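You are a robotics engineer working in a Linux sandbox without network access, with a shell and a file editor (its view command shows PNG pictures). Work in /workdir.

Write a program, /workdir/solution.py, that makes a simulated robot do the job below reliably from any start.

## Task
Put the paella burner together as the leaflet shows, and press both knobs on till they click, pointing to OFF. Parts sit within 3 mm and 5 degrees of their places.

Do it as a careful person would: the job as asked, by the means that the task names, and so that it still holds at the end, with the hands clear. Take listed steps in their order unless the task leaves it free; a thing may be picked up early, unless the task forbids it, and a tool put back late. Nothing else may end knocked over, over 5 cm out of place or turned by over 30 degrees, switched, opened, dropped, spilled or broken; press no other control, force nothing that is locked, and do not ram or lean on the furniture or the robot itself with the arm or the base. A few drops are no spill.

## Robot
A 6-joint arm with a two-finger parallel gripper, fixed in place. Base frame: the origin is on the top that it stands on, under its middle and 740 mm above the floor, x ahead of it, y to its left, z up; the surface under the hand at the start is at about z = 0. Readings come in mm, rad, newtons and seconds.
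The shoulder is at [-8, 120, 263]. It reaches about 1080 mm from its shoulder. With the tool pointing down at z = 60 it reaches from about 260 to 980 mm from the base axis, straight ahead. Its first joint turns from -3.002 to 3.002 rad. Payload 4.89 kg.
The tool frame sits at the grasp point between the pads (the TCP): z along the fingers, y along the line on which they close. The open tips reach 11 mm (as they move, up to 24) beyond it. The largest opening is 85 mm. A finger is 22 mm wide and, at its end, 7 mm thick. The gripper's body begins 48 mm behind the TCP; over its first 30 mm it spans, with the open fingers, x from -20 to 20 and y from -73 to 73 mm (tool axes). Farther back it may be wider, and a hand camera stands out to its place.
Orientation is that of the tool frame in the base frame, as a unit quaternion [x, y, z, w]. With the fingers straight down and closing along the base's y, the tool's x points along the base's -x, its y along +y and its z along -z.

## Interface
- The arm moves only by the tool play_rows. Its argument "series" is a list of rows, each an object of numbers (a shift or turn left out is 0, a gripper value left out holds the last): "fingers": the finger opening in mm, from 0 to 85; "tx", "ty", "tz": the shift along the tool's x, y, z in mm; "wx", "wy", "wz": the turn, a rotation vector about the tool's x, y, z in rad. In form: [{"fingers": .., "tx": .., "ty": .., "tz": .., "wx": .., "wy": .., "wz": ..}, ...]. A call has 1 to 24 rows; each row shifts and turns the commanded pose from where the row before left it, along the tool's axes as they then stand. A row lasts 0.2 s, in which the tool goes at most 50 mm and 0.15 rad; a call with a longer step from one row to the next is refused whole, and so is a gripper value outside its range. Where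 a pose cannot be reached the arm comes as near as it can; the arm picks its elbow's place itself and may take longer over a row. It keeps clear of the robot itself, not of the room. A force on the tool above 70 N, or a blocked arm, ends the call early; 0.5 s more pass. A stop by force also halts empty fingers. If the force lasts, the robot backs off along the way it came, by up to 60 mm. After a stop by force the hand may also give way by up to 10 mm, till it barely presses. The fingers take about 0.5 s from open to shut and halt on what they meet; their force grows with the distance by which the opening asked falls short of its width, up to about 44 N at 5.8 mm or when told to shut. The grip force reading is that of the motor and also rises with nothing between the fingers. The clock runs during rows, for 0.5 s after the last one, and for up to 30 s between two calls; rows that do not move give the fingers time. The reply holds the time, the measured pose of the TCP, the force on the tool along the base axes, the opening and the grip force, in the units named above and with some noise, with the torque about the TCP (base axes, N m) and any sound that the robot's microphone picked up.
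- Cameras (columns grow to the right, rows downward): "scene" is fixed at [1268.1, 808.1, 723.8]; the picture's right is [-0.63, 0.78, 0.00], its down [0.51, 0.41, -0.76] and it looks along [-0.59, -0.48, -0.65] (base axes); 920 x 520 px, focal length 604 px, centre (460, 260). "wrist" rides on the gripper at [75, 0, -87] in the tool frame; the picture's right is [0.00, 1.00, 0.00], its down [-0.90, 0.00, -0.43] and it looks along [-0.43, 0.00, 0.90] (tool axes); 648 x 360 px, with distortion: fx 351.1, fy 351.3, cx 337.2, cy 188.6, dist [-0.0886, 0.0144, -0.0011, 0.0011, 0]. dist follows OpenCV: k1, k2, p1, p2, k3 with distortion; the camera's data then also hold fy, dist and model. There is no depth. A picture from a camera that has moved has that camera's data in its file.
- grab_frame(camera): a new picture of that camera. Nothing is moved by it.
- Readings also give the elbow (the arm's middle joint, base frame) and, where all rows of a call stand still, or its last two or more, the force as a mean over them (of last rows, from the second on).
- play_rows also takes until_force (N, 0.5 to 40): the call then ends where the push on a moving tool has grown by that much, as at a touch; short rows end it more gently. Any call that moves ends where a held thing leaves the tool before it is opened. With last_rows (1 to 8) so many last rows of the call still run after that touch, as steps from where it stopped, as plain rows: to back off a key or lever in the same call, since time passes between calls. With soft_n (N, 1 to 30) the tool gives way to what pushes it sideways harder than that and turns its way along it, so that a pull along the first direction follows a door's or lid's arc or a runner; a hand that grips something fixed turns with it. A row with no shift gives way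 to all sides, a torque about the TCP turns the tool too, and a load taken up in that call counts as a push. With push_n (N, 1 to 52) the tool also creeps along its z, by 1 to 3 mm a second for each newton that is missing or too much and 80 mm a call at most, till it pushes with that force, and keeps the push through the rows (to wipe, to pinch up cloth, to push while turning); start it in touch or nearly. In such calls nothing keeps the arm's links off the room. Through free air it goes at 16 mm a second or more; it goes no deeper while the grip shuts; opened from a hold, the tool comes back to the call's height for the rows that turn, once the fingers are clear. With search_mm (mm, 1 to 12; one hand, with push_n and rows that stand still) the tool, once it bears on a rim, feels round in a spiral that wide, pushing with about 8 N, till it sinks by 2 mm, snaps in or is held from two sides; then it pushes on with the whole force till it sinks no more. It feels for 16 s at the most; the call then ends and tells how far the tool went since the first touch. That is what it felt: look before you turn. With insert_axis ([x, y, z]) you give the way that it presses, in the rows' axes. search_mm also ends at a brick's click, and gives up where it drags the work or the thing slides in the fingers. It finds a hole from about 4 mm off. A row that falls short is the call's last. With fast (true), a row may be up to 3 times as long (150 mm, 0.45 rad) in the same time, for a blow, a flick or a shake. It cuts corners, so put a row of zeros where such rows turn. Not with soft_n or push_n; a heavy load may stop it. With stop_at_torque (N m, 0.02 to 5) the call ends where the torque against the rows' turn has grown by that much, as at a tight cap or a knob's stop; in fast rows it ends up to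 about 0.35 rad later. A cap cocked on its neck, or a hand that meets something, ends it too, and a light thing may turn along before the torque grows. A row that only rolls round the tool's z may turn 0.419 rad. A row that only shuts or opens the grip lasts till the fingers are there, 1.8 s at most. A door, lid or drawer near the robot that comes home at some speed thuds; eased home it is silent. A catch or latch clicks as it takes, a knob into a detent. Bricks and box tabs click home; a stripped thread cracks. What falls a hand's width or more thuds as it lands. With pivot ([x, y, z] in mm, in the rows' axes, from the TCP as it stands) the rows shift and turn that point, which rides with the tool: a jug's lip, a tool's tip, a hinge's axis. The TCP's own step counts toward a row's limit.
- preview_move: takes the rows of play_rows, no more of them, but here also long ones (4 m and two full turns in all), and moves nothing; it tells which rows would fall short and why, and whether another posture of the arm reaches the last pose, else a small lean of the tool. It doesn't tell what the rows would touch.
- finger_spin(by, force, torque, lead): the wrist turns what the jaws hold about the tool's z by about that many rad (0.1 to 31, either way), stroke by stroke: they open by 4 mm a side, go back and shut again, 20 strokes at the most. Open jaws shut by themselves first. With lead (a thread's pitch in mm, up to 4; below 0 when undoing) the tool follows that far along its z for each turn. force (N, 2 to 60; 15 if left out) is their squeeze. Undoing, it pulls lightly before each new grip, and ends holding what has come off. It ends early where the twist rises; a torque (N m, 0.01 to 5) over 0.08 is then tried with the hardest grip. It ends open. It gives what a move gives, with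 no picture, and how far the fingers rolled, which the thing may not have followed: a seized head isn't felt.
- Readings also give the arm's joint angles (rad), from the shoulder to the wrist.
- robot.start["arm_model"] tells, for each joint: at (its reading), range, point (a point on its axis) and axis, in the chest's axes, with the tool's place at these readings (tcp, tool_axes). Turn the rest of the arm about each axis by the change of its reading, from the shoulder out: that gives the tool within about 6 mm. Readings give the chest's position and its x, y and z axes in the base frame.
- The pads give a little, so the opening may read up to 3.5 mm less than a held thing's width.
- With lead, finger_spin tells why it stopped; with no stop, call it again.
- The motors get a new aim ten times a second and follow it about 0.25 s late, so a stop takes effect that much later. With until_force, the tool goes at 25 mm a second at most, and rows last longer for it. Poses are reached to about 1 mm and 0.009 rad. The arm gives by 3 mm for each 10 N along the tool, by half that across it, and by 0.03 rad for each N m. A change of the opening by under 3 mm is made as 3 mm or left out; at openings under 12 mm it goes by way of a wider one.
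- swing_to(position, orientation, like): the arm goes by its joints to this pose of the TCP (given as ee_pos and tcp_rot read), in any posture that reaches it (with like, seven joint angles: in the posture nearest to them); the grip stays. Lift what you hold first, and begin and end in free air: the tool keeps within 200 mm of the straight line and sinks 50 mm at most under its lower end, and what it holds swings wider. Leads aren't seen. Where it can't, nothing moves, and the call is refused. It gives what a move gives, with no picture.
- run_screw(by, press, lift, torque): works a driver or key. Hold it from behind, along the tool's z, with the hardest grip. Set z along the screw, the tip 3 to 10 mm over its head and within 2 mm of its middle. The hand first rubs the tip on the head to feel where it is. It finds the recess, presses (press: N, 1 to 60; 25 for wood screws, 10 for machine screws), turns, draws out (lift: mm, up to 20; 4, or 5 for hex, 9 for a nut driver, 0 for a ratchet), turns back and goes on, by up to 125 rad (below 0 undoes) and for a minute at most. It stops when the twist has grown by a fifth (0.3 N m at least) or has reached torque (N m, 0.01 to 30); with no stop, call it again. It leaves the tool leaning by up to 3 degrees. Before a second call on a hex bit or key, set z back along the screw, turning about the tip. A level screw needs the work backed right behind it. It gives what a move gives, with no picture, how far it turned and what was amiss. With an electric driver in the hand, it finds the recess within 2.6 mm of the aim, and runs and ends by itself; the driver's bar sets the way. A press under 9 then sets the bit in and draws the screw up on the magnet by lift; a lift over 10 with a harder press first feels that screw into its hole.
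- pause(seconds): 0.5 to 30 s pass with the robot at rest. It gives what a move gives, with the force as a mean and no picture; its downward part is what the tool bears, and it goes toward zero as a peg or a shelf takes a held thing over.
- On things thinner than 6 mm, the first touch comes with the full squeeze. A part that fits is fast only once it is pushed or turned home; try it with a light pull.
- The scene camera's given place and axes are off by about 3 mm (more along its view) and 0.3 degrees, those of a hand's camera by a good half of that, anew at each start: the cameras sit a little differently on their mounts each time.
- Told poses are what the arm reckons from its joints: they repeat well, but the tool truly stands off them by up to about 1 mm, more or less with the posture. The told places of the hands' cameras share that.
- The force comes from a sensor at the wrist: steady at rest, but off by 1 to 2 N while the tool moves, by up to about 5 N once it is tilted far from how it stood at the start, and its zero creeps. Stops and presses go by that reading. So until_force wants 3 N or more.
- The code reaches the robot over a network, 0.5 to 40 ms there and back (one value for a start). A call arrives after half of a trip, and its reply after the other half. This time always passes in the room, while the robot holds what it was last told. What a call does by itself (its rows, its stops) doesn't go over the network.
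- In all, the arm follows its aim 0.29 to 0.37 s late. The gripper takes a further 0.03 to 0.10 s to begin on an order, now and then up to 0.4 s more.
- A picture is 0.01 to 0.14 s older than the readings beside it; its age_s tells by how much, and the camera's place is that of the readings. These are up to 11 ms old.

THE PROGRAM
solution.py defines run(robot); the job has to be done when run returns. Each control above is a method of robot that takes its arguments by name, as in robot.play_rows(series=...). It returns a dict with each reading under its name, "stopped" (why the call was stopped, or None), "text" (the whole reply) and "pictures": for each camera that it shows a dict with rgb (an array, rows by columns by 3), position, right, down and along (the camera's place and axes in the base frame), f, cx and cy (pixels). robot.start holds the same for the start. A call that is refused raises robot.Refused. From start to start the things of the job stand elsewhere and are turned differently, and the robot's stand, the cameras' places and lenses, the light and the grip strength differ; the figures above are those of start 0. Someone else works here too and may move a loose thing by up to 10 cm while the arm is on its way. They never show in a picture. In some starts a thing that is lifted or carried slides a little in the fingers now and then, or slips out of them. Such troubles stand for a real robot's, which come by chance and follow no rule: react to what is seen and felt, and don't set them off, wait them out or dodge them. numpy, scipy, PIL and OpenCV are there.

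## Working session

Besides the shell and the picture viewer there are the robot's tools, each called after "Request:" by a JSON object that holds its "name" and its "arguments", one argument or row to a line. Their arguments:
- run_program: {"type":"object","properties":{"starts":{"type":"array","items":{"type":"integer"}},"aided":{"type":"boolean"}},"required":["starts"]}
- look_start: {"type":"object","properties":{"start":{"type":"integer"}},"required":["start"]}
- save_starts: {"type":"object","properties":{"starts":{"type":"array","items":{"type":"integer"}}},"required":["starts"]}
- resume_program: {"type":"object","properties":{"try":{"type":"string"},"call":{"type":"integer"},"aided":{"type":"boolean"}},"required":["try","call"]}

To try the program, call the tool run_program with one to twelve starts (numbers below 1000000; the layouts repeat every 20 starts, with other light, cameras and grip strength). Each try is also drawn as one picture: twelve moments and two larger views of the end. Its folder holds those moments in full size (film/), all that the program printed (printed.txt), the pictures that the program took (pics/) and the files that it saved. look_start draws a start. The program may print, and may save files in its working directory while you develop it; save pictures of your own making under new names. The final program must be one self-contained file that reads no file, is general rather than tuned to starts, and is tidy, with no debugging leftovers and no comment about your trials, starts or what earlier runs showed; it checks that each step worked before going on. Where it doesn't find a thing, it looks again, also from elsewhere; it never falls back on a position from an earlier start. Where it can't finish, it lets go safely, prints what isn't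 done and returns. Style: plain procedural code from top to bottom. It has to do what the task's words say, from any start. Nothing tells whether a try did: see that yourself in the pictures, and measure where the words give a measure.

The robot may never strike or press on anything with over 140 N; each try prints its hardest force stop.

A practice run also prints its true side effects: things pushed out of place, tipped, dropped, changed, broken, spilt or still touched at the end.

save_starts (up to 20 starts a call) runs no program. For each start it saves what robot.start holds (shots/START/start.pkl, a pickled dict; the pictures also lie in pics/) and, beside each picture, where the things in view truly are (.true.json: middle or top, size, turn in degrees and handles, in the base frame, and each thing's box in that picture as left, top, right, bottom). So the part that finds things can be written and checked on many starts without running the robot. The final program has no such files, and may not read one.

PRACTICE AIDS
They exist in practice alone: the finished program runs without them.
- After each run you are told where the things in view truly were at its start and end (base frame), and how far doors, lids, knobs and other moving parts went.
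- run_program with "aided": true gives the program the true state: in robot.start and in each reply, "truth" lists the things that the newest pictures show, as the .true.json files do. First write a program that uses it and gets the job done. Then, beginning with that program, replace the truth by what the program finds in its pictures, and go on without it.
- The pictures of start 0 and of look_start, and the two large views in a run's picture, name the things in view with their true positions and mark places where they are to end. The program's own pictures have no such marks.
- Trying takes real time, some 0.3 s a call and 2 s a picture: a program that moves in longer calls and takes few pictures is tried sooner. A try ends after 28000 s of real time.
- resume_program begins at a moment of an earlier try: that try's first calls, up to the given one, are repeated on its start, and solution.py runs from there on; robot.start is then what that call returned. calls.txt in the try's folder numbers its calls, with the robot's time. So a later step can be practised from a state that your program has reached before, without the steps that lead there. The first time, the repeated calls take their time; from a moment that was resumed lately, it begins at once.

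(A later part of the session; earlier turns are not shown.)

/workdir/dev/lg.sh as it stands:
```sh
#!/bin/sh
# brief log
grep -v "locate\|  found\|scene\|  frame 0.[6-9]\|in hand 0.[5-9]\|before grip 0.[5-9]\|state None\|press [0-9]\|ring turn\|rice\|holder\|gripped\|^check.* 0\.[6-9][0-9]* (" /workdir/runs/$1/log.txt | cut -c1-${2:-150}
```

Request:
{"name": "run_program", "arguments": {
  "starts": [0,1,2,4,6,7,8,9,10,11,12,13]
}}

```text
start 0: the program ran to its end; ended at 656 s after 415 calls; force stops 0; side effects: none; picture: runs/019_start0/film.png
truly, at the start (base frame, mm): burner frame middle [618.0, 294.0, 43.0], turned -92.0 degrees; small burner ring middle [213.0, 118.0, 20.0], turned -165.0 degrees; large burner ring middle [946.0, 212.0, 20.0], turned -158.0 degrees; pan support middle [38.0, 359.0, 7.0], turned -13.0 degrees; pan support middle [411.0, 272.0, 6.0], turned -91.0 degrees; pan support middle [223.0, 320.0, 35.0], turned 180.0 degrees; gas knob middle [313.0, 238.0, 12.0], turned 13.0 degrees; gas knob middle [344.0, 394.0, 12.0], turned -118.0 degrees; support holder middle [215.0, 365.0, 27.0], turned 180.0 degrees
truly, at the end (base frame, mm): burner frame middle [618.0, 294.0, 43.0], turned -92.0 degrees; small burner ring middle [621.0, 374.0, 76.0], turned -91.0 degrees; large burner ring middle [621.0, 373.0, 76.0], turned -92.0 degrees; pan support middle [527.0, 433.0, 89.0], turned 148.0 degrees; pan support middle [719.0, 425.0, 89.0], turned 28.0 degrees; pan support middle [617.0, 263.0, 89.0], turned -92.0 degrees; gas knob middle [584.0, 175.0, 80.0], turned -92.0 degrees; gas knob middle [644.0, 173.0, 80.0], turned -92.0 degrees; support holder middle [215.0, 365.0, 27.0], turned 180.0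 degrees
The burner is assembled.

start 1: the program ran to its end; ended at 742 s after 353 calls; force stops 0; side effects: none; picture: runs/019_start1/film.png
truly, at the start (base frame, mm): burner frame middle [524.0, 212.0, 43.0], turned 175.0 degrees; small burner ring middle [229.0, 111.0, 20.0], turned -178.0 degrees; large burner ring middle [902.0, 266.0, 20.0], turned -143.0 degrees; pan support middle [223.0, 360.0, 35.0], turned -180.0 degrees; pan support middle [68.0, 379.0, 7.0], turned 1.0 degrees; pan support middle [71.0, 249.0, 6.0], turned 85.0 degrees; gas knob middle [678.0, 412.0, 12.0], turned -160.0 degrees; gas knob middle [302.0, 407.0, 12.0], turned -94.0 degrees; support holder middle [215.0, 315.0, 27.0], turned -180.0 degrees
truly, at the end (base frame, mm): burner frame middle [524.0, 212.0, 43.0], turned 175.0 degrees; small burner ring middle [603.0, 205.0, 76.0], turned 174.0 degrees; large burner ring middle [604.0, 205.0, 76.0], turned 175.0 degrees; pan support middle [493.0, 215.0, 89.0], turned 175.0 degrees; pan support middle [667.0, 295.0, 89.0], turned 55.0 degrees; pan support middle [94.0, 179.0, 6.0], turned 82.0 degrees; gas knob middle [678.0, 412.0, 12.0], turned -160.0 degrees; gas knob middle [302.0, 407.0, 12.0], turned -94.0 degrees; support holder middle [215.0, 315.0, 27.0], turned 180.0 degrees
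Not fitted: 1 support(s), 2 knob(s)

start 2: the program ran to its end; ended at 661 s after 424 calls; force stops 0; side effects: none; picture: runs/019_start2/film.png
truly, at the start (base frame, mm): burner frame middle [527.0, 199.0, 43.0], turned 177.0 degrees; small burner ring middle [226.0, 142.0, 20.0], turned -160.0 degrees; large burner ring middle [909.0, 219.0, 20.0], turned 120.0 degrees; pan support middle [60.0, 337.0, 6.0], turned 137.0 degrees; pan support middle [269.0, 399.0, 7.0], turned 169.0 degrees; pan support middle [247.0, 269.0, 35.0], turned -178.0 degrees; gas knob middle [598.0, 392.0, 12.0], turned -58.0 degrees; gas knob middle [348.0, 389.0, 12.0], turned 132.0 degrees; support holder middle [237.0, 314.0, 27.0], turned -178.0 degrees; leaflet middle [494.0, -105.0, 133.0], turned -169.0 degrees
truly, at the end (base frame, mm): burner frame middle [527.0, 199.0, 43.0], turned 177.0 degrees; small burner ring middle [607.0, 194.0, 76.0], turned 177.0 degrees; large burner ring middle [606.0, 195.0, 76.0], turned 177.0 degrees; pan support middle [496.0, 200.0, 89.0], turned 177.0 degrees; pan support middle [667.0, 287.0, 89.0], turned 57.0 degrees; pan support middle [657.0, 95.0, 89.0], turned -63.0 degrees; gas knob middle [405.0, 176.0, 80.0], turned 177.0 degrees; gas knob middle [408.0, 236.0, 80.0], turned 177.0 degrees; support holder middle [237.0, 314.0, 27.0], turned -178.0 degrees; leaflet middle [494.0, -105.0, 133.0], turned -169.0 degrees
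The burner is assembled.

start 4: the program ran to its end; ended at 675 s after 453 calls; force stops 0; side effects: none; picture: runs/019_start4/film.png
truly, at the start (base frame, mm): burner frame middle [548.0, 212.0, 43.0], turned -176.0 degrees; small burner ring middle [270.0, 128.0, 20.0], turned -165.0 degrees; large burner ring middle [891.0, 198.0, 20.0], turned -176.0 degrees; pan support middle [220.0, 413.0, 6.0], turned 152.0 degrees; pan support middle [223.0, 315.0, 35.0], turned 180.0 degrees; pan support middle [119.0, 207.0, 6.0], turned -117.0 degrees; gas knob middle [320.0, 280.0, 12.0], turned -111.0 degrees; gas knob middle [602.0, 412.0, 12.0], turned -167.0 degrees; leaflet middle [528.0, -79.0, 133.0], turned -176.0 degrees
truly, at the end (base frame, mm): burner frame middle [548.0, 212.0, 43.0], turned -176.0 degrees; small burner ring middle [627.0, 217.0, 76.0], turned -176.0 degrees; large burner ring middle [627.0, 217.0, 76.0], turned -176.0 degrees; pan support middle [676.0, 317.0, 89.0], turned 64.0 degrees; pan support middle [690.0, 126.0, 89.0], turned -56.0 degrees; pan support middle [517.0, 210.0, 89.0], turned -176.0 degrees; gas knob middle [426.0, 233.0, 80.0], turned -176.0 degrees; gas knob middle [430.0, 173.0, 80.0], turned -176.0 degrees; leaflet middle [528.0, -79.0, 133.0], turned -176.0 degrees
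The burner is assembled.

start 6: the program ran to its end; ended at 1923 s after 1123 calls; force stops 0; side effects: none; picture: runs/019_start6/film.png
truly, at the start (base frame, mm): burner frame middle [328.0, -384.0, 42.0], turned 90.0 degrees; small burner ring middle [228.0, -99.0, 20.0], turned 122.0 degrees; large burner ring middle [306.0, -819.0, 20.0], turned 132.0 degrees; pan support middle [474.0, 60.0, 6.0], turned 79.0 degrees; pan support middle [406.0, 30.0, 6.0], turned 96.0 degrees; pan support middle [362.0, 6.0, 6.0], turned 137.0 degrees; gas knob middle [361.0, -166.0, 12.0], turned -137.0 degrees; gas knob middle [493.0, -152.0, 12.0], turned 113.0 degrees; support holder middle [415.0, -65.0, 27.0], turned 90.0 degrees
truly, at the end (base frame, mm): burner frame middle [328.0, -383.0, 42.0], turned 90.0 degrees; small burner ring middle [328.0, -463.0, 76.0], turned 89.0 degrees; large burner ring middle [328.0, -464.0, 76.0], turned 90.0 degrees; pan support middle [423.0, -520.0, 89.0], turned -30.0 degrees; pan support middle [411.0, 121.0, 46.0], turned -29.0 degrees; pan support middle [231.0, -517.0, 89.0], turned -150.0 degrees; gas knob middle [361.0, -166.0, 12.0], turned -137.0 degrees; gas knob middle [493.0, -152.0, 12.0], turned 113.0 degrees; support holder middle [415.0, -65.0, 27.0], turned 90.0 degrees
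Not fitted: 1 support(s), 2 knob(s)

start 7: the program ran to its end; ended at 616 s after 396 calls; force stops 0; side effects: none; picture: runs/019_start7/film.png
truly, at the start (base frame, mm): burner frame middle [332.0, -447.0, 43.0], turned 99.0 degrees; small burner ring middle [206.0, -145.0, 20.0], turned 125.0 degrees; large burner ring middle [252.0, -806.0, 20.0], turned -180.0 degrees; pan support middle [349.0, 16.0, 7.0], turned 1.0 degrees; pan support middle [414.0, -123.0, 35.0], turned 90.0 degrees; pan support middle [369.0, -123.0, 35.0], turned 90.0 degrees; gas knob middle [459.0, -219.0, 12.0], turned 43.0 degrees; gas knob middle [525.0, -171.0, 12.0], turned 121.0 degrees; support holder middle [414.0, -115.0, 27.0], turned 90.0 degrees; leaflet middle [8.0, -485.0, 133.0], turned 90.0 degrees
truly, at the end (base frame, mm): burner frame middle [332.0, -447.0, 43.0], turned 99.0 degrees; small burner ring middle [344.0, -526.0, 76.0], turned 99.0 degrees; large burner ring middle [344.0, -526.0, 76.0], turned 99.0 degrees; pan support middle [327.0, -417.0, 89.0], turned 99.0 degrees; pan support middle [448.0, -566.0, 89.0], turned -21.0 degrees; pan support middle [258.0, -595.0, 89.0], turned -141.0 degrees; gas knob middle [343.0, -324.0, 80.0], turned 99.0 degrees; gas knob middle [283.0, -333.0, 80.0], turned 99.0 degrees; support holder middle [414.0, -115.0, 27.0], turned 90.0 degrees; leaflet middle [8.0, -485.0, 133.0], turned 90.0 degrees
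The burner is assembled.

start 8: the program ran to its end; ended at 690 s after 435 calls; force stops 0; side effects: none; picture: runs/019_start8/film.png
truly, at the start (base frame, mm): burner frame middle [515.0, 285.0, 43.0], turned 180.0 degrees; small burner ring middle [220.0, 182.0, 20.0], turned -148.0 degrees; large burner ring middle [873.0, 281.0, 20.0], turned -128.0 degrees; pan support middle [251.0, 418.0, 34.0], turned 138.0 degrees; pan support middle [99.0, 340.0, 7.0], turned -24.0 degrees; pan support middle [240.0, 320.0, 35.0], turned -178.0 degrees; gas knob middle [485.0, 481.0, 12.0], turned -46.0 degrees; gas knob middle [61.0, 420.0, 12.0], turned -94.0 degrees; leaflet middle [520.0, -70.0, 133.0], turned 177.0 degrees
truly, at the end (base frame, mm): burner frame middle [515.0, 285.0, 43.0], turned -180.0 degrees; small burner ring middle [595.0, 286.0, 76.0], turned -180.0 degrees; large burner ring middle [595.0, 285.0, 76.0], turned -180.0 degrees; pan support middle [650.0, 382.0, 89.0], turned 60.0 degrees; pan support middle [484.0, 286.0, 89.0], turned -180.0 degrees; pan support middle [651.0, 190.0, 89.0], turned -60.0 degrees; gas knob middle [395.0, 315.0, 80.0], turned 180.0 degrees; gas knob middle [395.0, 255.0, 80.0], turned -180.0 degrees; leaflet middle [520.0, -70.0, 133.0], turned 177.0 degrees
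The burner is assembled.

start 9: the program ran to its end; ended at 616 s after 406 calls; force stops 0; side effects: none; picture: runs/019_start9/film.png
truly, at the start (base frame, mm): burner frame middle [553.0, 216.0, 43.0], turned 176.0 degrees; small burner ring middle [271.0, 142.0, 20.0], turned -147.0 degrees; large burner ring middle [975.0, 194.0, 20.0], turned 22.0 degrees; pan support middle [85.0, 373.0, 6.0], turned 162.0 degrees; pan support middle [229.0, 316.0, 35.0], turned 177.0 degrees; pan support middle [339.0, 405.0, 6.0], turned 0.0 degrees; gas knob middle [495.0, 408.0, 12.0], turned -94.0 degrees; gas knob middle [423.0, 419.0, 12.0], turned 87.0 degrees; support holder middle [220.0, 316.0, 27.0], turned 177.0 degrees
truly, at the end (base frame, mm): burner frame middle [553.0, 216.0, 43.0], turned 176.0 degrees; small burner ring middle [633.0, 211.0, 76.0], turned 176.0 degrees; large burner ring middle [633.0, 211.0, 76.0], turned 176.0 degrees; pan support middle [682.0, 111.0, 89.0], turned -64.0 degrees; pan support middle [522.0, 218.0, 89.0], turned 176.0 degrees; pan support middle [695.0, 303.0, 89.0], turned 56.0 degrees; gas knob middle [431.0, 194.0, 80.0], turned 176.0 degrees; gas knob middle [435.0, 254.0, 80.0], turned 177.0 degrees; support holder middle [220.0, 317.0, 27.0], turned 177.0 degrees
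The burner is assembled.

start 10: the program crashed; ended at 1069 s after 731 calls; force stops 0; side effects: none; picture: runs/019_start10/film.png
truly, at the start (base frame, mm): burner frame middle [515.0, 185.0, 43.0], turned 180.0 degrees; small burner ring middle [207.0, 74.0, 20.0], turned 178.0 degrees; large burner ring middle [900.0, 186.0, 20.0], turned 107.0 degrees; pan support middle [255.0, 362.0, 6.0], turned 144.0 degrees; pan support middle [102.0, 349.0, 6.0], turned 116.0 degrees; pan support middle [225.0, 236.0, 35.0], turned 178.0 degrees; gas knob middle [518.0, 365.0, 12.0], turned 113.0 degrees; gas knob middle [308.0, 274.0, 12.0], turned 13.0 degrees
truly, at the end (base frame, mm): burner frame middle [515.0, 185.0, 43.0], turned 180.0 degrees; small burner ring middle [595.0, 186.0, 76.0], turned -180.0 degrees; large burner ring middle [595.0, 185.0, 76.0], turned 180.0 degrees; pan support middle [484.0, 186.0, 89.0], turned 180.0 degrees; pan support middle [651.0, 281.0, 89.0], turned 60.0 degrees; pan support middle [651.0, 89.0, 89.0], turned -60.0 degrees; gas knob middle [395.0, 215.0, 80.0], turned -180.0 degrees; gas knob middle [365.0, 217.0, 82.0], turned -2.0 degrees
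Traceback (most recent call last):
  File "solution.py", line 1511, in run
    assemble(job)
    ~~~~~~~~^^^^^
  File "solution.py", line 1500, in assemble
    if all(fit_all(job, kind) for kind in SEATS):
       ~~~^^^^^^^^^^^^^^^^^^^^^^^^^^^^^^^^^^^^^^
  File "solution.py", line 1500, in <genexpr>
    if all(fit_all(job, kind) for kind in SEATS):
           ~~~~~~~^^^^^^^^^^^
  File "solution.py", line 1482, in fit_all
    find_loose_things(job, sweep(job))
                           ~~~~~^^^^^
  File "solution.py", line 1007, in sweep
    views += look_at(job, target, 520, slant * DEG, bearings=(bearing, bearing + np.pi))
             ~~~~~~~^^^^^^^^^^^^^^^^^^^^^^^^^^^^^^^^^^^^^^^^^^^^^^^^^^^^^^^^^^^^^^^^^^^^
  File "solution.py", line 755, in look_at
    if travel(job, T):
       ~~~~~~^^^^^^^^
  File "solution.py", line 710, in travel
    way = plan_way(obstacles(job, job["held"]), job["aim"], goal, job["opening"], load)
  File "solution.py", line 622, in plan_way
    arc = ways_across(up[-1], above)[-1]
          ~~~~~~~~~~~~~~~~~~~~~~~~~~^^^^
IndexError: list index out of range

start 11: the program ran to its end; ended at 895 s after 620 calls; force stops 0; side effects: none; picture: runs/019_start11/film.png
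truly, at the start (base frame, mm): burner frame middle [538.0, 310.0, 43.0], turned 9.0 degrees; small burner ring middle [248.0, 185.0, 20.0], turned -152.0 degrees; large burner ring middle [912.0, 275.0, 20.0], turned -138.0 degrees; pan support middle [223.0, 410.0, 35.0], turned -180.0 degrees; pan support middle [191.0, 480.0, 6.0], turned 0.0 degrees; pan support middle [93.0, 194.0, 6.0], turned -130.0 degrees; gas knob middle [312.0, 392.0, 12.0], turned -134.0 degrees; gas knob middle [308.0, 453.0, 12.0], turned -55.0 degrees; support holder middle [215.0, 365.0, 27.0], turned -180.0 degrees
truly, at the end (base frame, mm): burner frame middle [538.0, 310.0, 43.0], turned 9.0 degrees; small burner ring middle [459.0, 297.0, 76.0], turned 8.0 degrees; large burner ring middle [460.0, 297.0, 76.0], turned 9.0 degrees; pan support middle [419.0, 194.0, 89.0], turned -111.0 degrees; pan support middle [569.0, 314.0, 89.0], turned 9.0 degrees; pan support middle [390.0, 384.0, 89.0], turned 129.0 degrees; gas knob middle [312.0, 392.0, 12.0], turned -134.0 degrees; gas knob middle [662.0, 298.0, 80.0], turned 9.0 degrees; support holder middle [215.0, 365.0, 27.0], turned 180.0 degrees
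Not fitted: 1 knob(s)

start 12: the program ran to its end; ended at 759 s after 504 calls; force stops 0; side effects: none; picture: runs/019_start12/film.png
truly, at the start (base frame, mm): burner frame middle [561.0, 216.0, 43.0], turned -179.0 degrees; small burner ring middle [243.0, 162.0, 20.0], turned -141.0 degrees; large burner ring middle [922.0, 201.0, 20.0], turned -113.0 degrees; pan support middle [256.0, 396.0, 6.0], turned 117.0 degrees; pan support middle [126.0, 371.0, 6.0], turned -132.0 degrees; pan support middle [203.0, 296.0, 35.0], turned -177.0 degrees; gas knob middle [386.0, 353.0, 12.0], turned -130.0 degrees; gas knob middle [483.0, 415.0, 12.0], turned 11.0 degrees; leaflet middle [621.0, -108.0, 133.0], turned 180.0 degrees
truly, at the end (base frame, mm): burner frame middle [561.0, 216.0, 43.0], turned -179.0 degrees; small burner ring middle [641.0, 218.0, 76.0], turned -179.0 degrees; large burner ring middle [641.0, 218.0, 76.0], turned -179.0 degrees; pan support middle [697.0, 122.0, 89.0], turned -59.0 degrees; pan support middle [530.0, 217.0, 89.0], turned -179.0 degrees; pan support middle [695.0, 314.0, 89.0], turned 61.0 degrees; gas knob middle [441.0, 185.0, 80.0], turned -179.0 degrees; gas knob middle [441.0, 245.0, 80.0], turned -179.0 degrees; leaflet middle [621.0, -108.0, 133.0], turned 180.0 degrees
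The burner is assembled.

start 13: the program ran to its end; ended at 605 s after 392 calls; force stops 0; side effects: none; picture: runs/019_start13/film.png
truly, at the start (base frame, mm): burner frame middle [535.0, 260.0, 43.0], turned 178.0 degrees; small burner ring middle [252.0, 109.0, 20.0], turned -124.0 degrees; large burner ring middle [899.0, 218.0, 20.0], turned 152.0 degrees; pan support middle [193.0, 395.0, 6.0], turned 149.0 degrees; pan support middle [223.0, 315.0, 35.0], turned 180.0 degrees; pan support middle [66.0, 233.0, 7.0], turned -26.0 degrees; gas knob middle [323.0, 371.0, 12.0], turned 153.0 degrees; gas knob middle [85.0, 322.0, 12.0], turned -125.0 degrees; leaflet middle [497.0, -129.0, 133.0], turned 173.0 degrees
truly, at the end (base frame, mm): burner frame middle [535.0, 260.0, 43.0], turned 178.0 degrees; small burner ring middle [615.0, 257.0, 76.0], turned 177.0 degrees; large burner ring middle [614.0, 257.0, 76.0], turned 178.0 degrees; pan support middle [665.0, 158.0, 89.0], turned -62.0 degrees; pan support middle [504.0, 262.0, 89.0], turned 178.0 degrees; pan support middle [674.0, 350.0, 89.0], turned 58.0 degrees; gas knob middle [413.0, 235.0, 80.0], turned 177.0 degrees; gas knob middle [416.0, 295.0, 80.0], turned 178.0 degrees; leaflet middle [497.0, -129.0, 133.0], turned 173.0 degrees
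The burner is assembled.
```

```bash
cd /workdir; awk '/== support/{f=1} f' runs/019_start1/log.txt | cut -c1-190 | head -90
```

```text
== support 239 (70.7 287.3 6.2|-88.5 3.1 -95.1)
  locate support 1 0.795 (70.8 287.3 4.6|-90.3 2.6 -95.1) []
  locate support 2 0.748 (70.8 287.5 7.6|-91.1 3.0 -95.1) []
  state None []
  move [1 8.43 2 16 32 32 11 (85.5 285.2 26.4|176.1 -41.0 177.5) (667.3 67.4 83.3|-0.0 -0.0 114.6)]
  before grip 0 (0.0 -0.0 0.0|-0.0 0.0 -0.0)
== support 255 (70.8 287.5 7.6|-91.1 3.0 -95.1)
  locate support 1 0.83 (96.5 215.7 4.5|-89.5 2.8 -98.5) [0]
  locate support 2 0.889 (96.1 216.4 6.6|-90.0 3.0 -98.5) []
  state None []
  move None
== support 268 (104.2 378.7 20.6|0.0 32.4 -179.5)
  locate support 1 0.906 (104.3 378.2 19.6|0.2 31.8 -179.2) []
  locate support 2 0.867 (104.4 378.6 21.2|0.0 31.9 -179.3) []
  state None []
  move [2 1.37 0 16 32 32 0 (85.5 378.3 47.7|180.0 -31.9 0.7) (691.6 326.0 83.5|-0.0 0.0 -125.4)]
  before grip 0.713 (-0.0 0.0 -0.0|-0.0 0.0 -0.0)
  gripped (0.4 0.8 -0.4|0.1 0.1 -0.1) 16 27.6
    in hand 0.813 (0.2 0.5 0.0|0.0 0.0 -0.1) 16
    frame 0.904 (0.0 -0.3 -0.0|0.0 -0.0 -0.0)
    in hand 0.839 (-0.2 0.8 0.0|-0.0 -0.1 -0.0) 16
    frame 0.94 (-0.2 0.2 -0.0|0.0 -0.0 0.1)
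    in hand 0.869 (-0.3 -0.1 0.0|-0.0 -0.1 0.0) 16
  lowered (0.3 -0.3 -0.5|-0.2 0.2 0.0) [-0.47] [0.12 -0.34 0.79]
== support 341 (691.3 326.1 83.0|-0.2 0.2 -125.3)
  locate support 1 0.686 (690.0 325.1 79.0|-1.1 1.3 -125.4) []
  locate support 2 0.7 (690.8 326.1 84.1|-1.1 2.7 -125.5) []
    frame 0.918 (0.3 0.0 0.0|-0.0 0.0 -0.1)
  state 2 [(0.5 -0.7 0.6|-1.1 2.7 -0.1)]
== support 350 (187.0 361.8 28.4|5.1 -1.1 -0.1)
  locate support 1 0.78 (186.2 359.1 26.7|0.5 0.1 0.0) []
  locate support 2 0.735 (185.9 359.6 29.2|0.9 0.2 0.1) []
  state None []
  move [0 1.29 0 16 32 32 0 (188.0 359.1 61.7|179.1 -0.2 -179.9) (455.4 217.9 83.4|0.0 -0.0 -5.4)]
  before grip 0.559 (-0.0 -0.0 -0.0|-0.0 0.0 -0.0)
  gripped (-0.6 0.3 -0.3|-0.2 0.1 0.1) 16 28.5
    in hand 0.651 (0.6 -0.4 0.0|0.0 -0.1 -0.1) 16
    slipped 0.856 (-1.1 -0.5 2.1|0.2 -0.3 -0.2)
    frame 0.942 (0.3 0.5 -0.0|-0.0 0.0 -0.1)
    in hand 0.853 (-0.2 0.2 -0.0|0.0 0.2 -0.0) 16
    frame 0.955 (-0.1 0.3 -0.0|-0.0 0.0 -0.0)
    in hand 0.872 (-0.4 -0.3 -0.0|-0.0 0.0 0.1) 16
  lowered (1.2 0.2 -0.1|0.2 -0.6 -0.2) [-0.0666] [3.9 -0.1 0.12]
== support 400 (456.3 217.5 83.3|0.3 -0.6 -5.8)
  locate support 1 0.659 (456.1 217.7 81.4|0.1 2.2 -5.4) []
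  locate support 2 0.737 (455.8 217.6 83.9|-0.1 2.8 -5.5) []
    frame 0.91 (-0.2 -0.5 0.0|-0.0 -0.0 0.1)
  state 0 [(0.5 0.1 0.5|-0.1 2.8 -0.1)]
== support 408 (96.1 216.4 6.6|-90.0 3.0 -98.5)
  locate support 1 0.785 (96.4 216.4 4.9|-90.4 2.7 -98.5) []
  locate support 2 0.867 (96.5 216.4 6.7|-90.2 3.2 -98.5) []
  state None []
  move None
== support 420 (96.5 216.4 6.7|-90.2 3.2 -98.5)
  locate support 1 0.786 (96.4 216.5 5.5|-88.3 3.8 -98.5) []
  locate support 2 0.802 (96.5 216.7 7.0|-89.3 3.3 -98.5) []
  state None []
  move None
== support 437 (96.5 216.7 7.0|-89.3 3.3 -98.5)
  locate support 1 0.787 (96.4 216.5 5.4|-89.0 3.5 -98.5) []
  locate support 2 0.859 (96.4 216.5 6.6|-89.9 3.2 -98.5) []
  state None []
  move None
== support 454 (96.4 216.5 6.6|-89.9 3.2 -98.5)
  locate support 1 0.786 (96.2 216.5 5.1|-90.8 2.7 -98.5) []
  locate support 2 0.848 (96.4 216.5 6.9|-89.9 3.2 -98.5) []
  state None []
  move None
== support 472 (96.4 216.5 6.9|-89.9 3.2 -98.5)
  locate support 1 0.781 (96.4 216.4 5.0|-90.2 2.8 -98.5) []
  locate support 2 0.851 (96.5 216.5 6.3|-89.5 3.3 -98.5) []
  state None []
  move None
== support 490 (96.5 216.5 6.3|-89.5 3.3 -98.5)
  locate support 1 0.778 (96.3 216.4 5.4|-90.6 2.9 -98.5) []
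  locate support 2 0.87 (96.4 216.5 6.3|-89.7 3.2 -98.5) []
  state None []
  move None
== support 508 (96.4 216.5 6.3|-89.7 3.2 -98.5)
  locate support 1 0.777 (96.3 216.7 4.9|-89.9 2.8 -98.5) []
  locate support 2 0.85 (96.5 216.8 6.6|-89.5 3.2 -98.5) []
  state None []
  move None
== support 527 (96.5 216.8 6.6|-89.5 3.2 -98.5)
  locate support 1 0.778 (96.4 216.6 5.0|-90.4 2.9 -98.5) []
  locate support 2 0.863 (96.4 216.6 6.9|-90.1 3.2 -98.5) []
  state None []
  move None
== support 545 (96.4 216.6 6.9|-90.1 3.2 -98.5)
  locate support 1 0.785 (96.4 216.6 5.6|-88.1 4.0 -98.5) []
```

```bash
cd /workdir && awk '/== knob/{f=1} f' runs/019_start11/log.txt | cut -c1-170 | head -70
```

```text
== knob 707 (311.2 392.6 -0.5|-1.6 -0.2 -138.4)
  locate knob 1 0.872 (313.0 392.0 -6.3|0.4 0.4 -134.2) []
  locate knob 2 0.744 (312.2 393.0 -1.8|0.6 0.1 -133.7) []
  state None []
  move None
== knob 714 (312.2 393.0 -1.8|0.6 0.1 -133.7)
  locate knob 1 0.859 (313.1 392.9 -5.5|0.4 0.2 -134.0) []
  locate knob 2 0.793 (312.3 393.2 -1.9|0.4 0.2 -134.0) []
  state None []
  move None
== knob 721 (307.3 453.0 -0.5|-0.3 -1.1 -56.9)
  locate knob 1 0.885 (309.0 453.7 -6.0|0.5 0.3 -54.3) []
  locate knob 2 0.822 (308.0 453.3 -1.3|0.1 0.1 -54.4) []
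  state None []
  move [0 2.75 0 12.4 20.4 28.4 0 (308.0 453.2 29.8|179.9 -0.1 125.6) (661.2 299.2 67.0|-0.1 0.0 8.7)]
  before grip 0.812 (-0.1 -0.1 -0.0|0.0 -0.0 -0.0)
  gripped (-0.1 -0.3 0.3|-0.2 0.0 0.2) 12.9 23.9
    in hand 0.734 (0.3 0.3 0.0|-0.0 0.2 -0.0) 12.9
    frame 0.838 (-0.2 -0.4 -0.0|-0.0 0.0 0.1)
    in hand 0.714 (-0.9 0.6 0.0|-0.0 0.2 -0.0) 12.9
    frame 0.896 (-0.4 0.4 -0.0|-0.0 0.0 -0.1)
    in hand 0.799 (0.3 -0.0 0.0|0.0 0.2 -0.0) 12.9
  lowered (0.3 -0.2 0.9|0.1 0.1 -0.0) [0.882] [-0.83 -0.81 5.89]
    press 2 4.67 [0.604 -0.0941 1.28]
    press 3.3 6.14 [0.504 -0.194 1.28]
    press 4.6 9.21 [0.604 -0.0941 1.18]
    press 5.9 10.7 [0.504 -0.0941 1.08]
      ~ 772 snap None [-7.4 -2 20.2]
    press 7.2 14.4 [0.304 -0.0941 0.381]
== knob 780 (660.7 298.9 66.8|0.1 0.2 8.7)
  locate knob 1 0.936 (662.1 298.8 63.5|0.1 -0.2 9.2) []
  locate knob 2 0.869 (661.3 298.8 66.7|0.1 -0.2 8.5) []
    frame 0.894 (0.5 -0.5 -0.0|-0.0 0.0 0.1)
  state 0 [(0.1 -0.1 -0.2|0.1 -0.2 -0.3)]
== knob 789 (312.3 393.2 -1.9|0.4 0.2 -134.0)
  locate knob 1 0.887 (312.8 392.2 -6.1|0.3 0.2 -134.0) []
  locate knob 2 0.795 (312.2 392.9 -1.5|0.5 -0.1 -133.9) []
  state None []
  move None
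== knob 796 (312.2 392.9 -1.5|0.5 -0.1 -133.9)
  locate knob 1 0.816 (312.9 392.8 -5.3|0.5 -0.3 -134.1) []
  locate knob 2 0.781 (312.2 393.1 -1.7|0.4 -0.0 -134.0) []
  state None []
  move None
== knob 804 (312.2 393.1 -1.7|0.4 -0.0 -134.0)
  locate knob 1 0.802 (313.1 393.1 -5.7|0.3 0.6 -133.7) []
  locate knob 2 0.758 (311.9 393.0 -1.1|0.3 0.3 -133.6) []
  state None []
  move None
== knob 811 (311.9 393.0 -1.1|0.3 0.3 -133.6)
  locate knob 1 0.891 (312.5 392.0 -5.9|0.5 0.3 -133.6) []
  locate knob 2 0.799 (312.0 393.0 -1.2|0.6 -0.3 -133.9) []
  state None []
  move None
== knob 818 (312.0 393.0 -1.2|0.6 -0.3 -133.9)
  locate knob 1 0.868 (313.2 392.7 -5.7|0.6 0.2 -133.7) []
  locate knob 2 0.743 (312.6 393.1 -1.8|0.9 0.6 -133.4) []
  state None []
  move None
== knob 825 (312.6 393.1 -1.8|0.9 0.6 -133.4)
  locate knob 1 0.849 (313.2 392.8 -5.4|0.5 -0.0 -133.9) []
  locate knob 2 0.777 (312.5 393.1 -1.8|0.5 0.2 -134.1) []
  state None []
  move None
== knob 833 (312.5 393.1 -1.8|0.5 0.2 -134.1)
  locate knob 1 0.82 (313.4 393.0 -6.3|0.4 0.8 -133.8) []
  locate knob 2 0.767 (312.2 392.8 -1.8|0.3 0.3 -133.7) []
  state None []
  move None
== knob 840 (312.2 392.8 -1.8|0.3 0.3 -133.7)
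```

```bash
cd /workdir && grep -h "holder\|rice\|found" runs/019_start11/log.txt | cut -c1-170 | head -20; echo; grep -h "holder" runs/019_start*/log.txt | cut -c1-100; awk '/== knob/{f=1} f' runs/019_start10/log.txt | cut -c1-170 | head -120
```

```text
  rice 0.881 (1062.0 -120.0 0.0|0.0 0.0 -170.0)
  rice 0.859 (1068.0 -108.0 0.0|0.0 0.0 -170.0)
  found large ring 0.83 (912.0 275.6 -1.1|-0.4 0.1 3.2)
  found large ring 0.000257 (456.5 297.1 63.5|5.5 -0.7 8.7)
  found small ring 0.817 (247.7 185.4 -0.4|-0.4 -0.3 4.7)
  found small ring 0.000228 (449.9 302.0 41.6|-0.9 9.7 8.7)
  found knob 0.854 (307.3 453.0 -0.5|-0.3 -1.1 -56.9)
  found knob 0.776 (311.2 392.6 -0.5|-1.6 -0.2 -138.4)
  found knob 0.00876 (665.1 316.7 66.6|13.3 -4.3 4.1)
  found support 0.875 (73.0 161.4 8.2|-92.3 3.6 51.0)
  found support 0.753 (228.0 485.8 7.4|-89.7 3.4 179.9)
  found support 0.658 (184.9 412.7 30.4|6.2 -0.9 -0.0)
  found support 0.284 (251.6 286.4 -0.5|12.3 -0.5 -180.0)
  holder 0.446 (215.0 365.0 0.0|0.0 0.0 0.0)

  holder 0.346 (215.0 362.0 0.0|0.0 0.0 -4.0)
  holder 0.43 (215.0 314.0 0.0|0.0 0.0 0.0)
  holder 0.363 (218.0 281.0 0.0|0.0 0.0 -4.0)
  holder 0.337 (218.0 281.0 0.0|0.0 0.0 -4.0)
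  holder 0.367 (218.0 281.0 0.0|0.0 0.0 -4.0)
  holder 0.393 (218.0 281.0 0.0|0.0 0.0 -4.0)
  holder 0.357 (221.0 281.0 0.0|0.0 0.0 -4.0)
  holder 0.359 (218.0 281.0 0.0|0.0 0.0 -4.0)
  holder 0.397 (218.0 281.0 0.0|0.0 0.0 -4.0)
  holder 0.446 (215.0 365.0 0.0|0.0 0.0 0.0)
  holder 0.356 (191.0 338.0 0.0|0.0 0.0 0.0)
  holder 0.361 (215.0 314.0 0.0|0.0 0.0 0.0)
  holder 0.34 (236.0 311.0 0.0|0.0 0.0 0.0)
  holder 0.331 (215.0 314.0 0.0|0.0 0.0 0.0)
  holder 0.388 (413.0 -67.0 0.0|0.0 0.0 -88.0)
  holder 0.307 (416.0 -67.0 0.0|0.0 0.0 -88.0)
  holder 0.38 (413.0 -67.0 0.0|0.0 0.0 -92.0)
  holder 0.349 (413.0 -67.0 0.0|0.0 0.0 -92.0)
  holder 0.308 (413.0 -67.0 0.0|0.0 0.0 -92.0)
  holder 0.376 (413.0 -67.0 0.0|0.0 0.0 -92.0)
  holder 0.357 (413.0 -67.0 0.0|0.0 0.0 -92.0)
  holder 0.308 (416.0 -67.0 0.0|0.0 0.0 -88.0)
  holder 0.385 (413.0 -67.0 0.0|0.0 0.0 -92.0)
  holder 0.358 (413.0 -67.0 0.0|0.0 0.0 -92.0)
  holder 0.3 (413.0 -67.0 0.0|0.0 0.0 -92.0)
  holder 0.384 (413.0 -67.0 0.0|0.0 0.0 -92.0)
  holder 0.347 (413.0 -67.0 0.0|0.0 0.0 -92.0)
  holder 0.31 (413.0 -67.0 0.0|0.0 0.0 -92.0)
  holder 0.374 (413.0 -67.0 0.0|0.0 0.0 -92.0)
  holder 0.358 (413.0 -67.0 0.0|0.0 0.0 -92.0)
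  holder 0.31 (413.0 -67.0 0.0|0.0 0.0 -92.0)
  holder 0.38 (413.0 -67.0 0.0|0.0 0.0 -92.0)
  holder 0.357 (413.0 -67.0 0.0|0.0 0.0 -92.0)
  holder 0.289 (413.0 -115.0 0.0|0.0 0.0 -92.0)
  holder 0.376 (230.0 362.0 0.0|0.0 0.0 0.0)
  holder 0.3 (221.0 314.0 0.0|0.0 0.0 -4.0)
== knob 550 (307.8 275.9 -1.6|0.5 -0.1 14.1)
  locate knob 1 0.825 (307.7 276.9 -6.5|0.9 -0.1 13.9) []
  locate knob 2 0.779 (307.6 275.5 -1.6|0.2 -0.3 13.6) []
  state None []
  move [0 1.51 0 12.4 28.4 28.4 0 (307.4 275.3 29.5|179.8 0.3 -166.4) (394.6 215.9 67.1|-0.0 -0.0 -179.9)]
  before grip 0.652 (0.1 0.0 0.0|-0.0 0.0 0.0)
  gripped (-0.0 -0.4 0.1|-0.1 0.1 0.0) 12.9 37
    in hand 0.559 (-0.6 0.8 0.0|-0.0 0.1 -0.0) 13.1
    slipped 0.667 (-1.5 0.8 0.7|-0.0 3.1 -0.1)
    frame 0.875 (-0.2 -0.3 -0.0|-0.0 0.0 -0.0)
    in hand 0.321 (-0.7 -0.1 -0.0|0.0 0.1 -0.0) 12.9
  find frame 0.311 (595.4 186.6 -0.9|-0.0 -0.0 60.0)
    frame 0.354 (-0.3 0.2 -0.0|0.0 -0.0 0.1)
    in hand 0.63 (-1.5 -0.4 -0.0|0.0 0.1 0.0) 12.9
    slipped 0.727 (-2.2 -0.5 0.8|0.0 1.0 0.1)
      ~ 614 None stopped in row 12: the force on the tool changed by as much as was ask [0.3 -1.1 1.1]
  laid (0.3 0.2 -0.1|-0.0 -0.1 0.1)
== knob 620 (495.6 28.2 -1.0|-0.0 -0.1 120.1)
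  locate knob 1 0.883 (496.0 28.2 -5.4|-0.1 -0.3 120.1) []
  locate knob 2 0.846 (496.4 27.3 -1.1|-0.1 -0.2 120.0) []
  state None []
  move [0 2.33 0.785 12.4 28.4 28.4 0 (499.5 21.9 32.0|179.9 -15.2 120.0) (721.4 344.8 67.1|-0.0 -0.0 60.0)]
  before grip 0.783 (-0.0 -0.0 -0.0|0.0 -0.0 0.0)
  gripped (-0.2 0.0 0.4|-0.0 -0.1 -0.0) 12.9 36.3
    in hand 0.541 (-0.1 0.1 0.0|-0.0 -0.4 -0.0) 12.9
    slipped 0.63 (-0.8 0.1 1.0|-0.0 -0.5 0.0)
    frame 0 (0.0 0.0 0.0|0.0 0.0 0.0)
  find frame 0.669 (595.2 187.4 -1.0|-0.0 0.0 -180.0)
    frame 0.872 (0.3 0.6 -0.0|-0.0 0.0 0.0)
    frame 0.99 (-0.1 0.4 -0.0|0.0 -0.0 -0.0)
    in hand 0.399 (1.0 0.3 0.0|-0.0 0.5 0.0) 12.9
    slipped 0.66 (-0.4 0.5 2.1|-0.1 3.0 0.0)
    frame 0.968 (0.2 0.0 -0.0|0.0 0.0 -0.0)
    in hand 0.608 (-0.1 0.4 0.0|-0.0 0.0 0.0) 12.9
    slipped 0.771 (-4.0 0.6 5.5|-0.0 -1.2 0.1)
      ~ 686 None stopped in row 12: the force on the tool changed by as much as was ask [0 -1.2 0.8]
  lowered (0.1 -0.5 6.4|-0.1 0.2 -0.2) [6.41] [0.1 -1.3 0.45]
    press 2 6.09 [0 0 0]
    press 3.3 9.22 [0.1 0 0]
    press 4.6 14.6 [0 -0.1 0]
    press 5.9 17.7 [0.1 -0.1 -0.1]
    press 7.2 20.7 [0.1 -0.1 -0.1]
    press 8.5 26.9 [0.2 -0.1 -0.1]
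    press 9.8 30 [0.3 -0.1 -0.1]
    press 11.1 33.1 [0.4 -0.1 -0.1]
    press 12.4 39.1 [0.5 -0.1 -0.1]
== knob 713 (394.9 216.7 73.2|-0.2 0.3 179.8)
  locate knob 1 0 (394.9 216.7 73.2|-0.2 0.3 179.8) []
  locate knob 1 0 (394.9 216.7 73.2|-0.2 0.3 179.8) [0]
  locate knob 1 0 (394.9 216.7 73.2|-0.2 0.3 179.8) []
  locate knob 1 0.324 (378.0 218.6 70.6|-0.8 -4.8 178.8) [0]
  find frame 0.698 (594.6 186.8 -1.0|-0.0 -0.0 -180.0)
    frame 0.907 (-0.1 0.2 -0.0|-0.0 0.0 -0.0)
    scene 0.924 (-0.2 0.4 0.1|0.0 0.0 0.1)
  rice 0.809 (1062.0 -210.0 0.0|0.0 0.0 -170.0)
  found knob 0.783 (517.1 366.5 0.5|0.3 3.2 109.4)
  found knob 0.237 (228.8 214.7 17.5|-103.5 -88.7 -170.4)
  found knob 0.175 (715.9 -334.0 14.0|120.2 -2.2 138.9)
  holder 0.367 (218.0 281.0 0.0|0.0 0.0 -4.0)
== knob 772 (517.1 366.5 0.5|0.3 3.2 109.4)
  locate knob 1 0.887 (518.7 366.9 -4.6|-0.3 -0.3 112.6) []
  locate knob 2 0.805 (517.6 366.9 -1.2|-0.2 -0.2 112.6) []
  state None []
  move [0 1.39 0 12.4 28.4 28.4 0 (517.6 366.7 29.9|-179.8 0.2 -67.4) (394.8 216.6 67.0|-0.0 0.0 -180.0)]
  before grip 0.84 (-0.0 0.0 -0.0|-0.0 -0.0 0.0)
  gripped (0.4 0.2 0.4|0.0 0.2 -0.1) 13.1 36.3
    in hand 0.626 (-0.1 -0.2 0.0|0.0 -0.0 0.0) 12.9
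    slipped 0.786 (-1.2 -0.2 1.0|0.0 2.5 0.0)
    frame 0.892 (-0.2 0.1 -0.0|-0.0 0.0 0.0)
    in hand 0.629 (1.3 -0.9 0.0|0.0 0.1 0.0) 12.9
    slipped 0.732 (0.7 -1.0 0.9|0.1 0.3 0.1)
    frame 0.872 (0.4 0.0 -0.0|-0.0 0.0 0.0)
    in hand 0.843 (-0.6 -0.2 -0.0|0.0 -0.0 0.0) 12.9
      ~ 823 None stopped in row 10: the force on the tool changed by as much as was ask [-0.1 -1.3 0.7]
  lowered (-0.0 0.0 9.6|0.3 -0.1 -0.0) [9.62] [-0.17 -1.27 0.57]
      ~ 829 None stopped in row 1: it sank and bears again, or is held from two sides;  [-1.1 -1.2 3.2]
  felt (0.8 -0.3 0.0|0.3 0.1 -0.0) [-0.66 -1.15 2.97]
    press 2 3.43 [0 0 -0.6]
    press 3.3 6.54 [-0.3 -0.2 -0.6]
    press 4.6 12.1 [-0.3 -0.2 -0.9]
      ~ 838 snap None [-4 -3.4 16.5]
    press 5.9 13.8 [-0.3 -0.3 -1.6]
== knob 846 (393.7 216.4 65.4|0.3 0.3 -179.8)
  locate knob 1 0.798 (394.0 216.5 64.0|-0.3 0.2 179.3) []
  locate knob 2 0.666 (394.6 216.5 66.8|0.6 -0.2 -180.0) [0]
    frame 0.892 (-0.1 -0.0 -0.0|-0.0 0.0 -0.1)
  state 0 [(0.2 0.2 -0.1|0.6 -0.2 0.1)]
== knob 855 None
  find frame 0.675 (595.6 186.5 -1.0|-0.0 0.0 -179.9)
    frame 0.899 (0.5 0.0 -0.0|0.0 0.0 -0.1)
    scene 0.939 (-0.2 0.3 0.2|0.0 -0.0 0.0)
  rice 0.852 (1074.0 -204.0 0.0|0.0 0.0 -170.0)
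  found knob 0.14 (887.3 -334.6 2.2|-0.3 3.0 -103.9)
  found knob 0.125 (1053.7 -324.0 28.7|175.3 1.3 91.4)
  holder 0.393 (218.0 281.0 0.0|0.0 0.0 -4.0)
== knob 896 None
  find frame 0.683 (595.0 187.5 -1.1|-0.0 0.0 -180.0)
    frame 0.924 (0.0 0.7 0.0|-0.0 0.0 -0.0)
    scene 0.939 (0.2 0.2 0.0|0.0 0.0 -0.0)
  rice 0.871 (1068.0 -204.0 0.0|0.0 0.0 -170.0)
  found knob 0.209 (83.4 -333.8 -2.5|-4.4 1.2 -132.3)
  found knob 0.179 (229.2 213.8 13.5|120.7 -0.3 -7.9)
  holder 0.357 (221.0 281.0 0.0|0.0 0.0 -4.0)
== knob 944 None
  find frame 0.62 (594.7 186.8 -1.0|-0.0 0.0 -180.0)
    frame 0.889 (-0.2 0.1 0.0|0.0 -0.0 0.0)
    scene 0.939 (-0.0 0.2 0.1|0.0 -0.0 -0.0)
  rice 0.805 (1062.0 -210.0 0.0|0.0 0.0 -170.0)
  found knob 0.231 (246.9 213.6 11.8|120.7 -2.4 -7.1)
  found knob 0.182 (727.2 -316.9 17.3|-114.7 -0.8 -166.1)
  holder 0.359 (218.0 281.0 0.0|0.0 0.0 -4.0)
== knob 992 None
  find frame 0.705 (594.7 186.9 -1.0|0.0 0.0 -180.0)
    frame 0.95 (-0.1 0.2 -0.0|-0.0 0.0 0.0)
    scene 0.935 (0.2 0.1 0.1|0.0 -0.0 -0.0)
  rice 0.854 (1086.0 -210.0 0.0|0.0 0.0 -160.0)
  found knob 0.198 (1007.3 -327.4 10.9|124.2 -4.8 139.6)
  found knob 0.159 (1034.7 -322.2 16.4|177.8 -9.6 145.5)
  holder 0.397 (218.0 281.0 0.0|0.0 0.0 -4.0)
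== knob 1036 None
```

```bash
cd /workdir && dev/lg.sh 019_start6 175 | awk '/== support/{f=1} f' | head -90
```

```text
== support 368 (329.7 26.8 6.6|-91.1 1.8 -42.9)
  move [1 8.64 2 16 32 32 11 (340.5 37.3 26.1|-176.2 41.0 49.8) (196.9 -538.5 83.0|-0.1 -0.1 29.6)]
  lowered (0.0 -0.2 11.0|0.1 0.2 0.1) [11] [-3.7 -3.41 -1.23]
== support 425 (196.6 -537.5 94.0|0.0 0.1 29.8)
  state 1 [(0.5 0.6 0.8|0.1 2.3 0.0)]
== support 434 (476.0 97.5 7.6|-90.2 1.3 -101.4)
  move [2 8.85 2 16 32 32 11 (490.7 94.5 26.3|176.2 -40.3 171.4) (456.6 -539.9 83.5|-0.1 0.1 149.6)]
    slipped 0.807 (-0.2 -0.6 1.0|0.1 -0.7 -0.2)
  lowered (-0.0 -0.0 10.5|0.3 0.2 -0.2) [10.5] [1.76 0.43 0.5]
== support 485 (456.4 -540.4 94.0|0.2 0.2 149.4)
  state 2 [(0.4 0.5 0.5|0.0 2.5 -0.1)]
== support 495 (396.7 67.0 6.4|-89.8 0.8 -84.5)
  move None
== support 504 (396.8 67.1 6.5|-89.7 3.5 -84.1)
  move [None 13.9 2 16 32 32 0 (411.7 67.6 26.3|-175.2 39.7 9.1) (374.8 106.9 21.1|0.0 32.0 30.0)]
      ~ 551 thud stopped in row 5: the held thing left the tool; the commanded pose is  [0.2 -1.4 0.4]
== support 551 (393.3 74.1 106.1|-87.8 20.7 -71.9)
  find frame 0.728 (328.1 -463.9 -1.8|-0.0 0.0 89.6)
== support 627 None
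  find frame 0.702 (327.2 -464.2 -1.8|0.0 0.0 89.6)
== support 679 (405.0 102.4 31.7|-176.1 3.1 65.6)
  find frame 0.7 (327.1 -464.7 -1.7|-0.0 0.0 89.6)
== support 766 (403.5 101.2 32.2|180.0 1.8 59.0)
  find frame 0.698 (327.3 -464.6 -1.7|-0.0 0.0 89.6)
== support 841 None
  find frame 0.689 (327.2 -464.5 -1.6|-0.0 0.0 89.6)
== support 892 (404.7 102.3 30.7|-176.1 2.8 65.4)
  find frame 0.702 (327.2 -464.6 -1.6|-0.0 0.0 89.6)
      ~ fell short (94.0 -254.8 619.5|180.0 -9.1 -97.7) (137.8 -292.9 573.8|171.6 -0.1 -8.6)
== support 998 (405.0 105.5 30.3|179.8 9.4 67.5)
  find frame 0.734 (327.8 -464.7 -1.7|-0.0 0.0 89.6)
== support 1076 None
  find frame 0.694 (326.9 -464.5 -1.7|-0.0 0.0 89.6)
== support 1127 (405.4 102.8 30.1|-175.4 3.4 65.8)
  find frame 0.696 (327.3 -464.5 -1.6|-0.0 0.0 89.6)
      ~ fell short (94.5 -254.8 619.5|-180.0 -9.1 -97.7) (139.2 -292.4 573.8|171.6 0.1 -8.4)
== support 1230 (404.3 104.6 30.9|178.9 7.3 68.1)
  find frame 0.71 (327.1 -464.6 -1.6|-0.0 0.0 89.6)
== support 1302 None
  find frame 0.693 (326.9 -464.2 -1.6|-0.0 0.0 89.6)
== support 1354 (405.3 102.7 30.3|-175.6 3.2 66.0)
  find frame 0.689 (327.3 -464.4 -1.6|-0.0 0.0 89.6)
== support 1442 (403.6 101.2 32.2|-179.9 2.1 56.9)
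  find frame 0.707 (327.1 -464.4 -1.6|-0.0 0.0 89.6)
== support 1516 None
  find frame 0.692 (327.0 -464.3 -1.6|0.0 0.0 89.6)
== support 1570 (405.4 103.0 29.8|-175.6 3.4 65.7)
  find frame 0.699 (327.3 -464.6 -1.7|-0.0 0.0 89.6)
      ~ fell short (94.8 -254.8 619.6|179.9 -9.1 -97.8) (139.4 -292.5 573.9|171.5 0.0 -9.0)
== support 1676 (404.5 105.4 30.5|179.1 9.2 67.7)
  find frame 0.692 (327.1 -464.5 -1.7|-0.0 0.0 89.6)
== support 1749 None
  find frame 0.686 (327.3 -464.3 -1.6|-0.0 0.0 89.6)
== support 1803 (404.8 102.2 31.3|-176.4 2.9 65.7)
  find frame 0.689 (327.0 -464.4 -1.6|-0.0 0.0 89.6)
      ~ fell short (94.4 -254.9 619.5|180.0 -9.1 -97.7) (138.8 -292.4 574.5|171.4 -0.3 -8.6)
END 1923 [1 support(s) 2 knob(s)] 339
```

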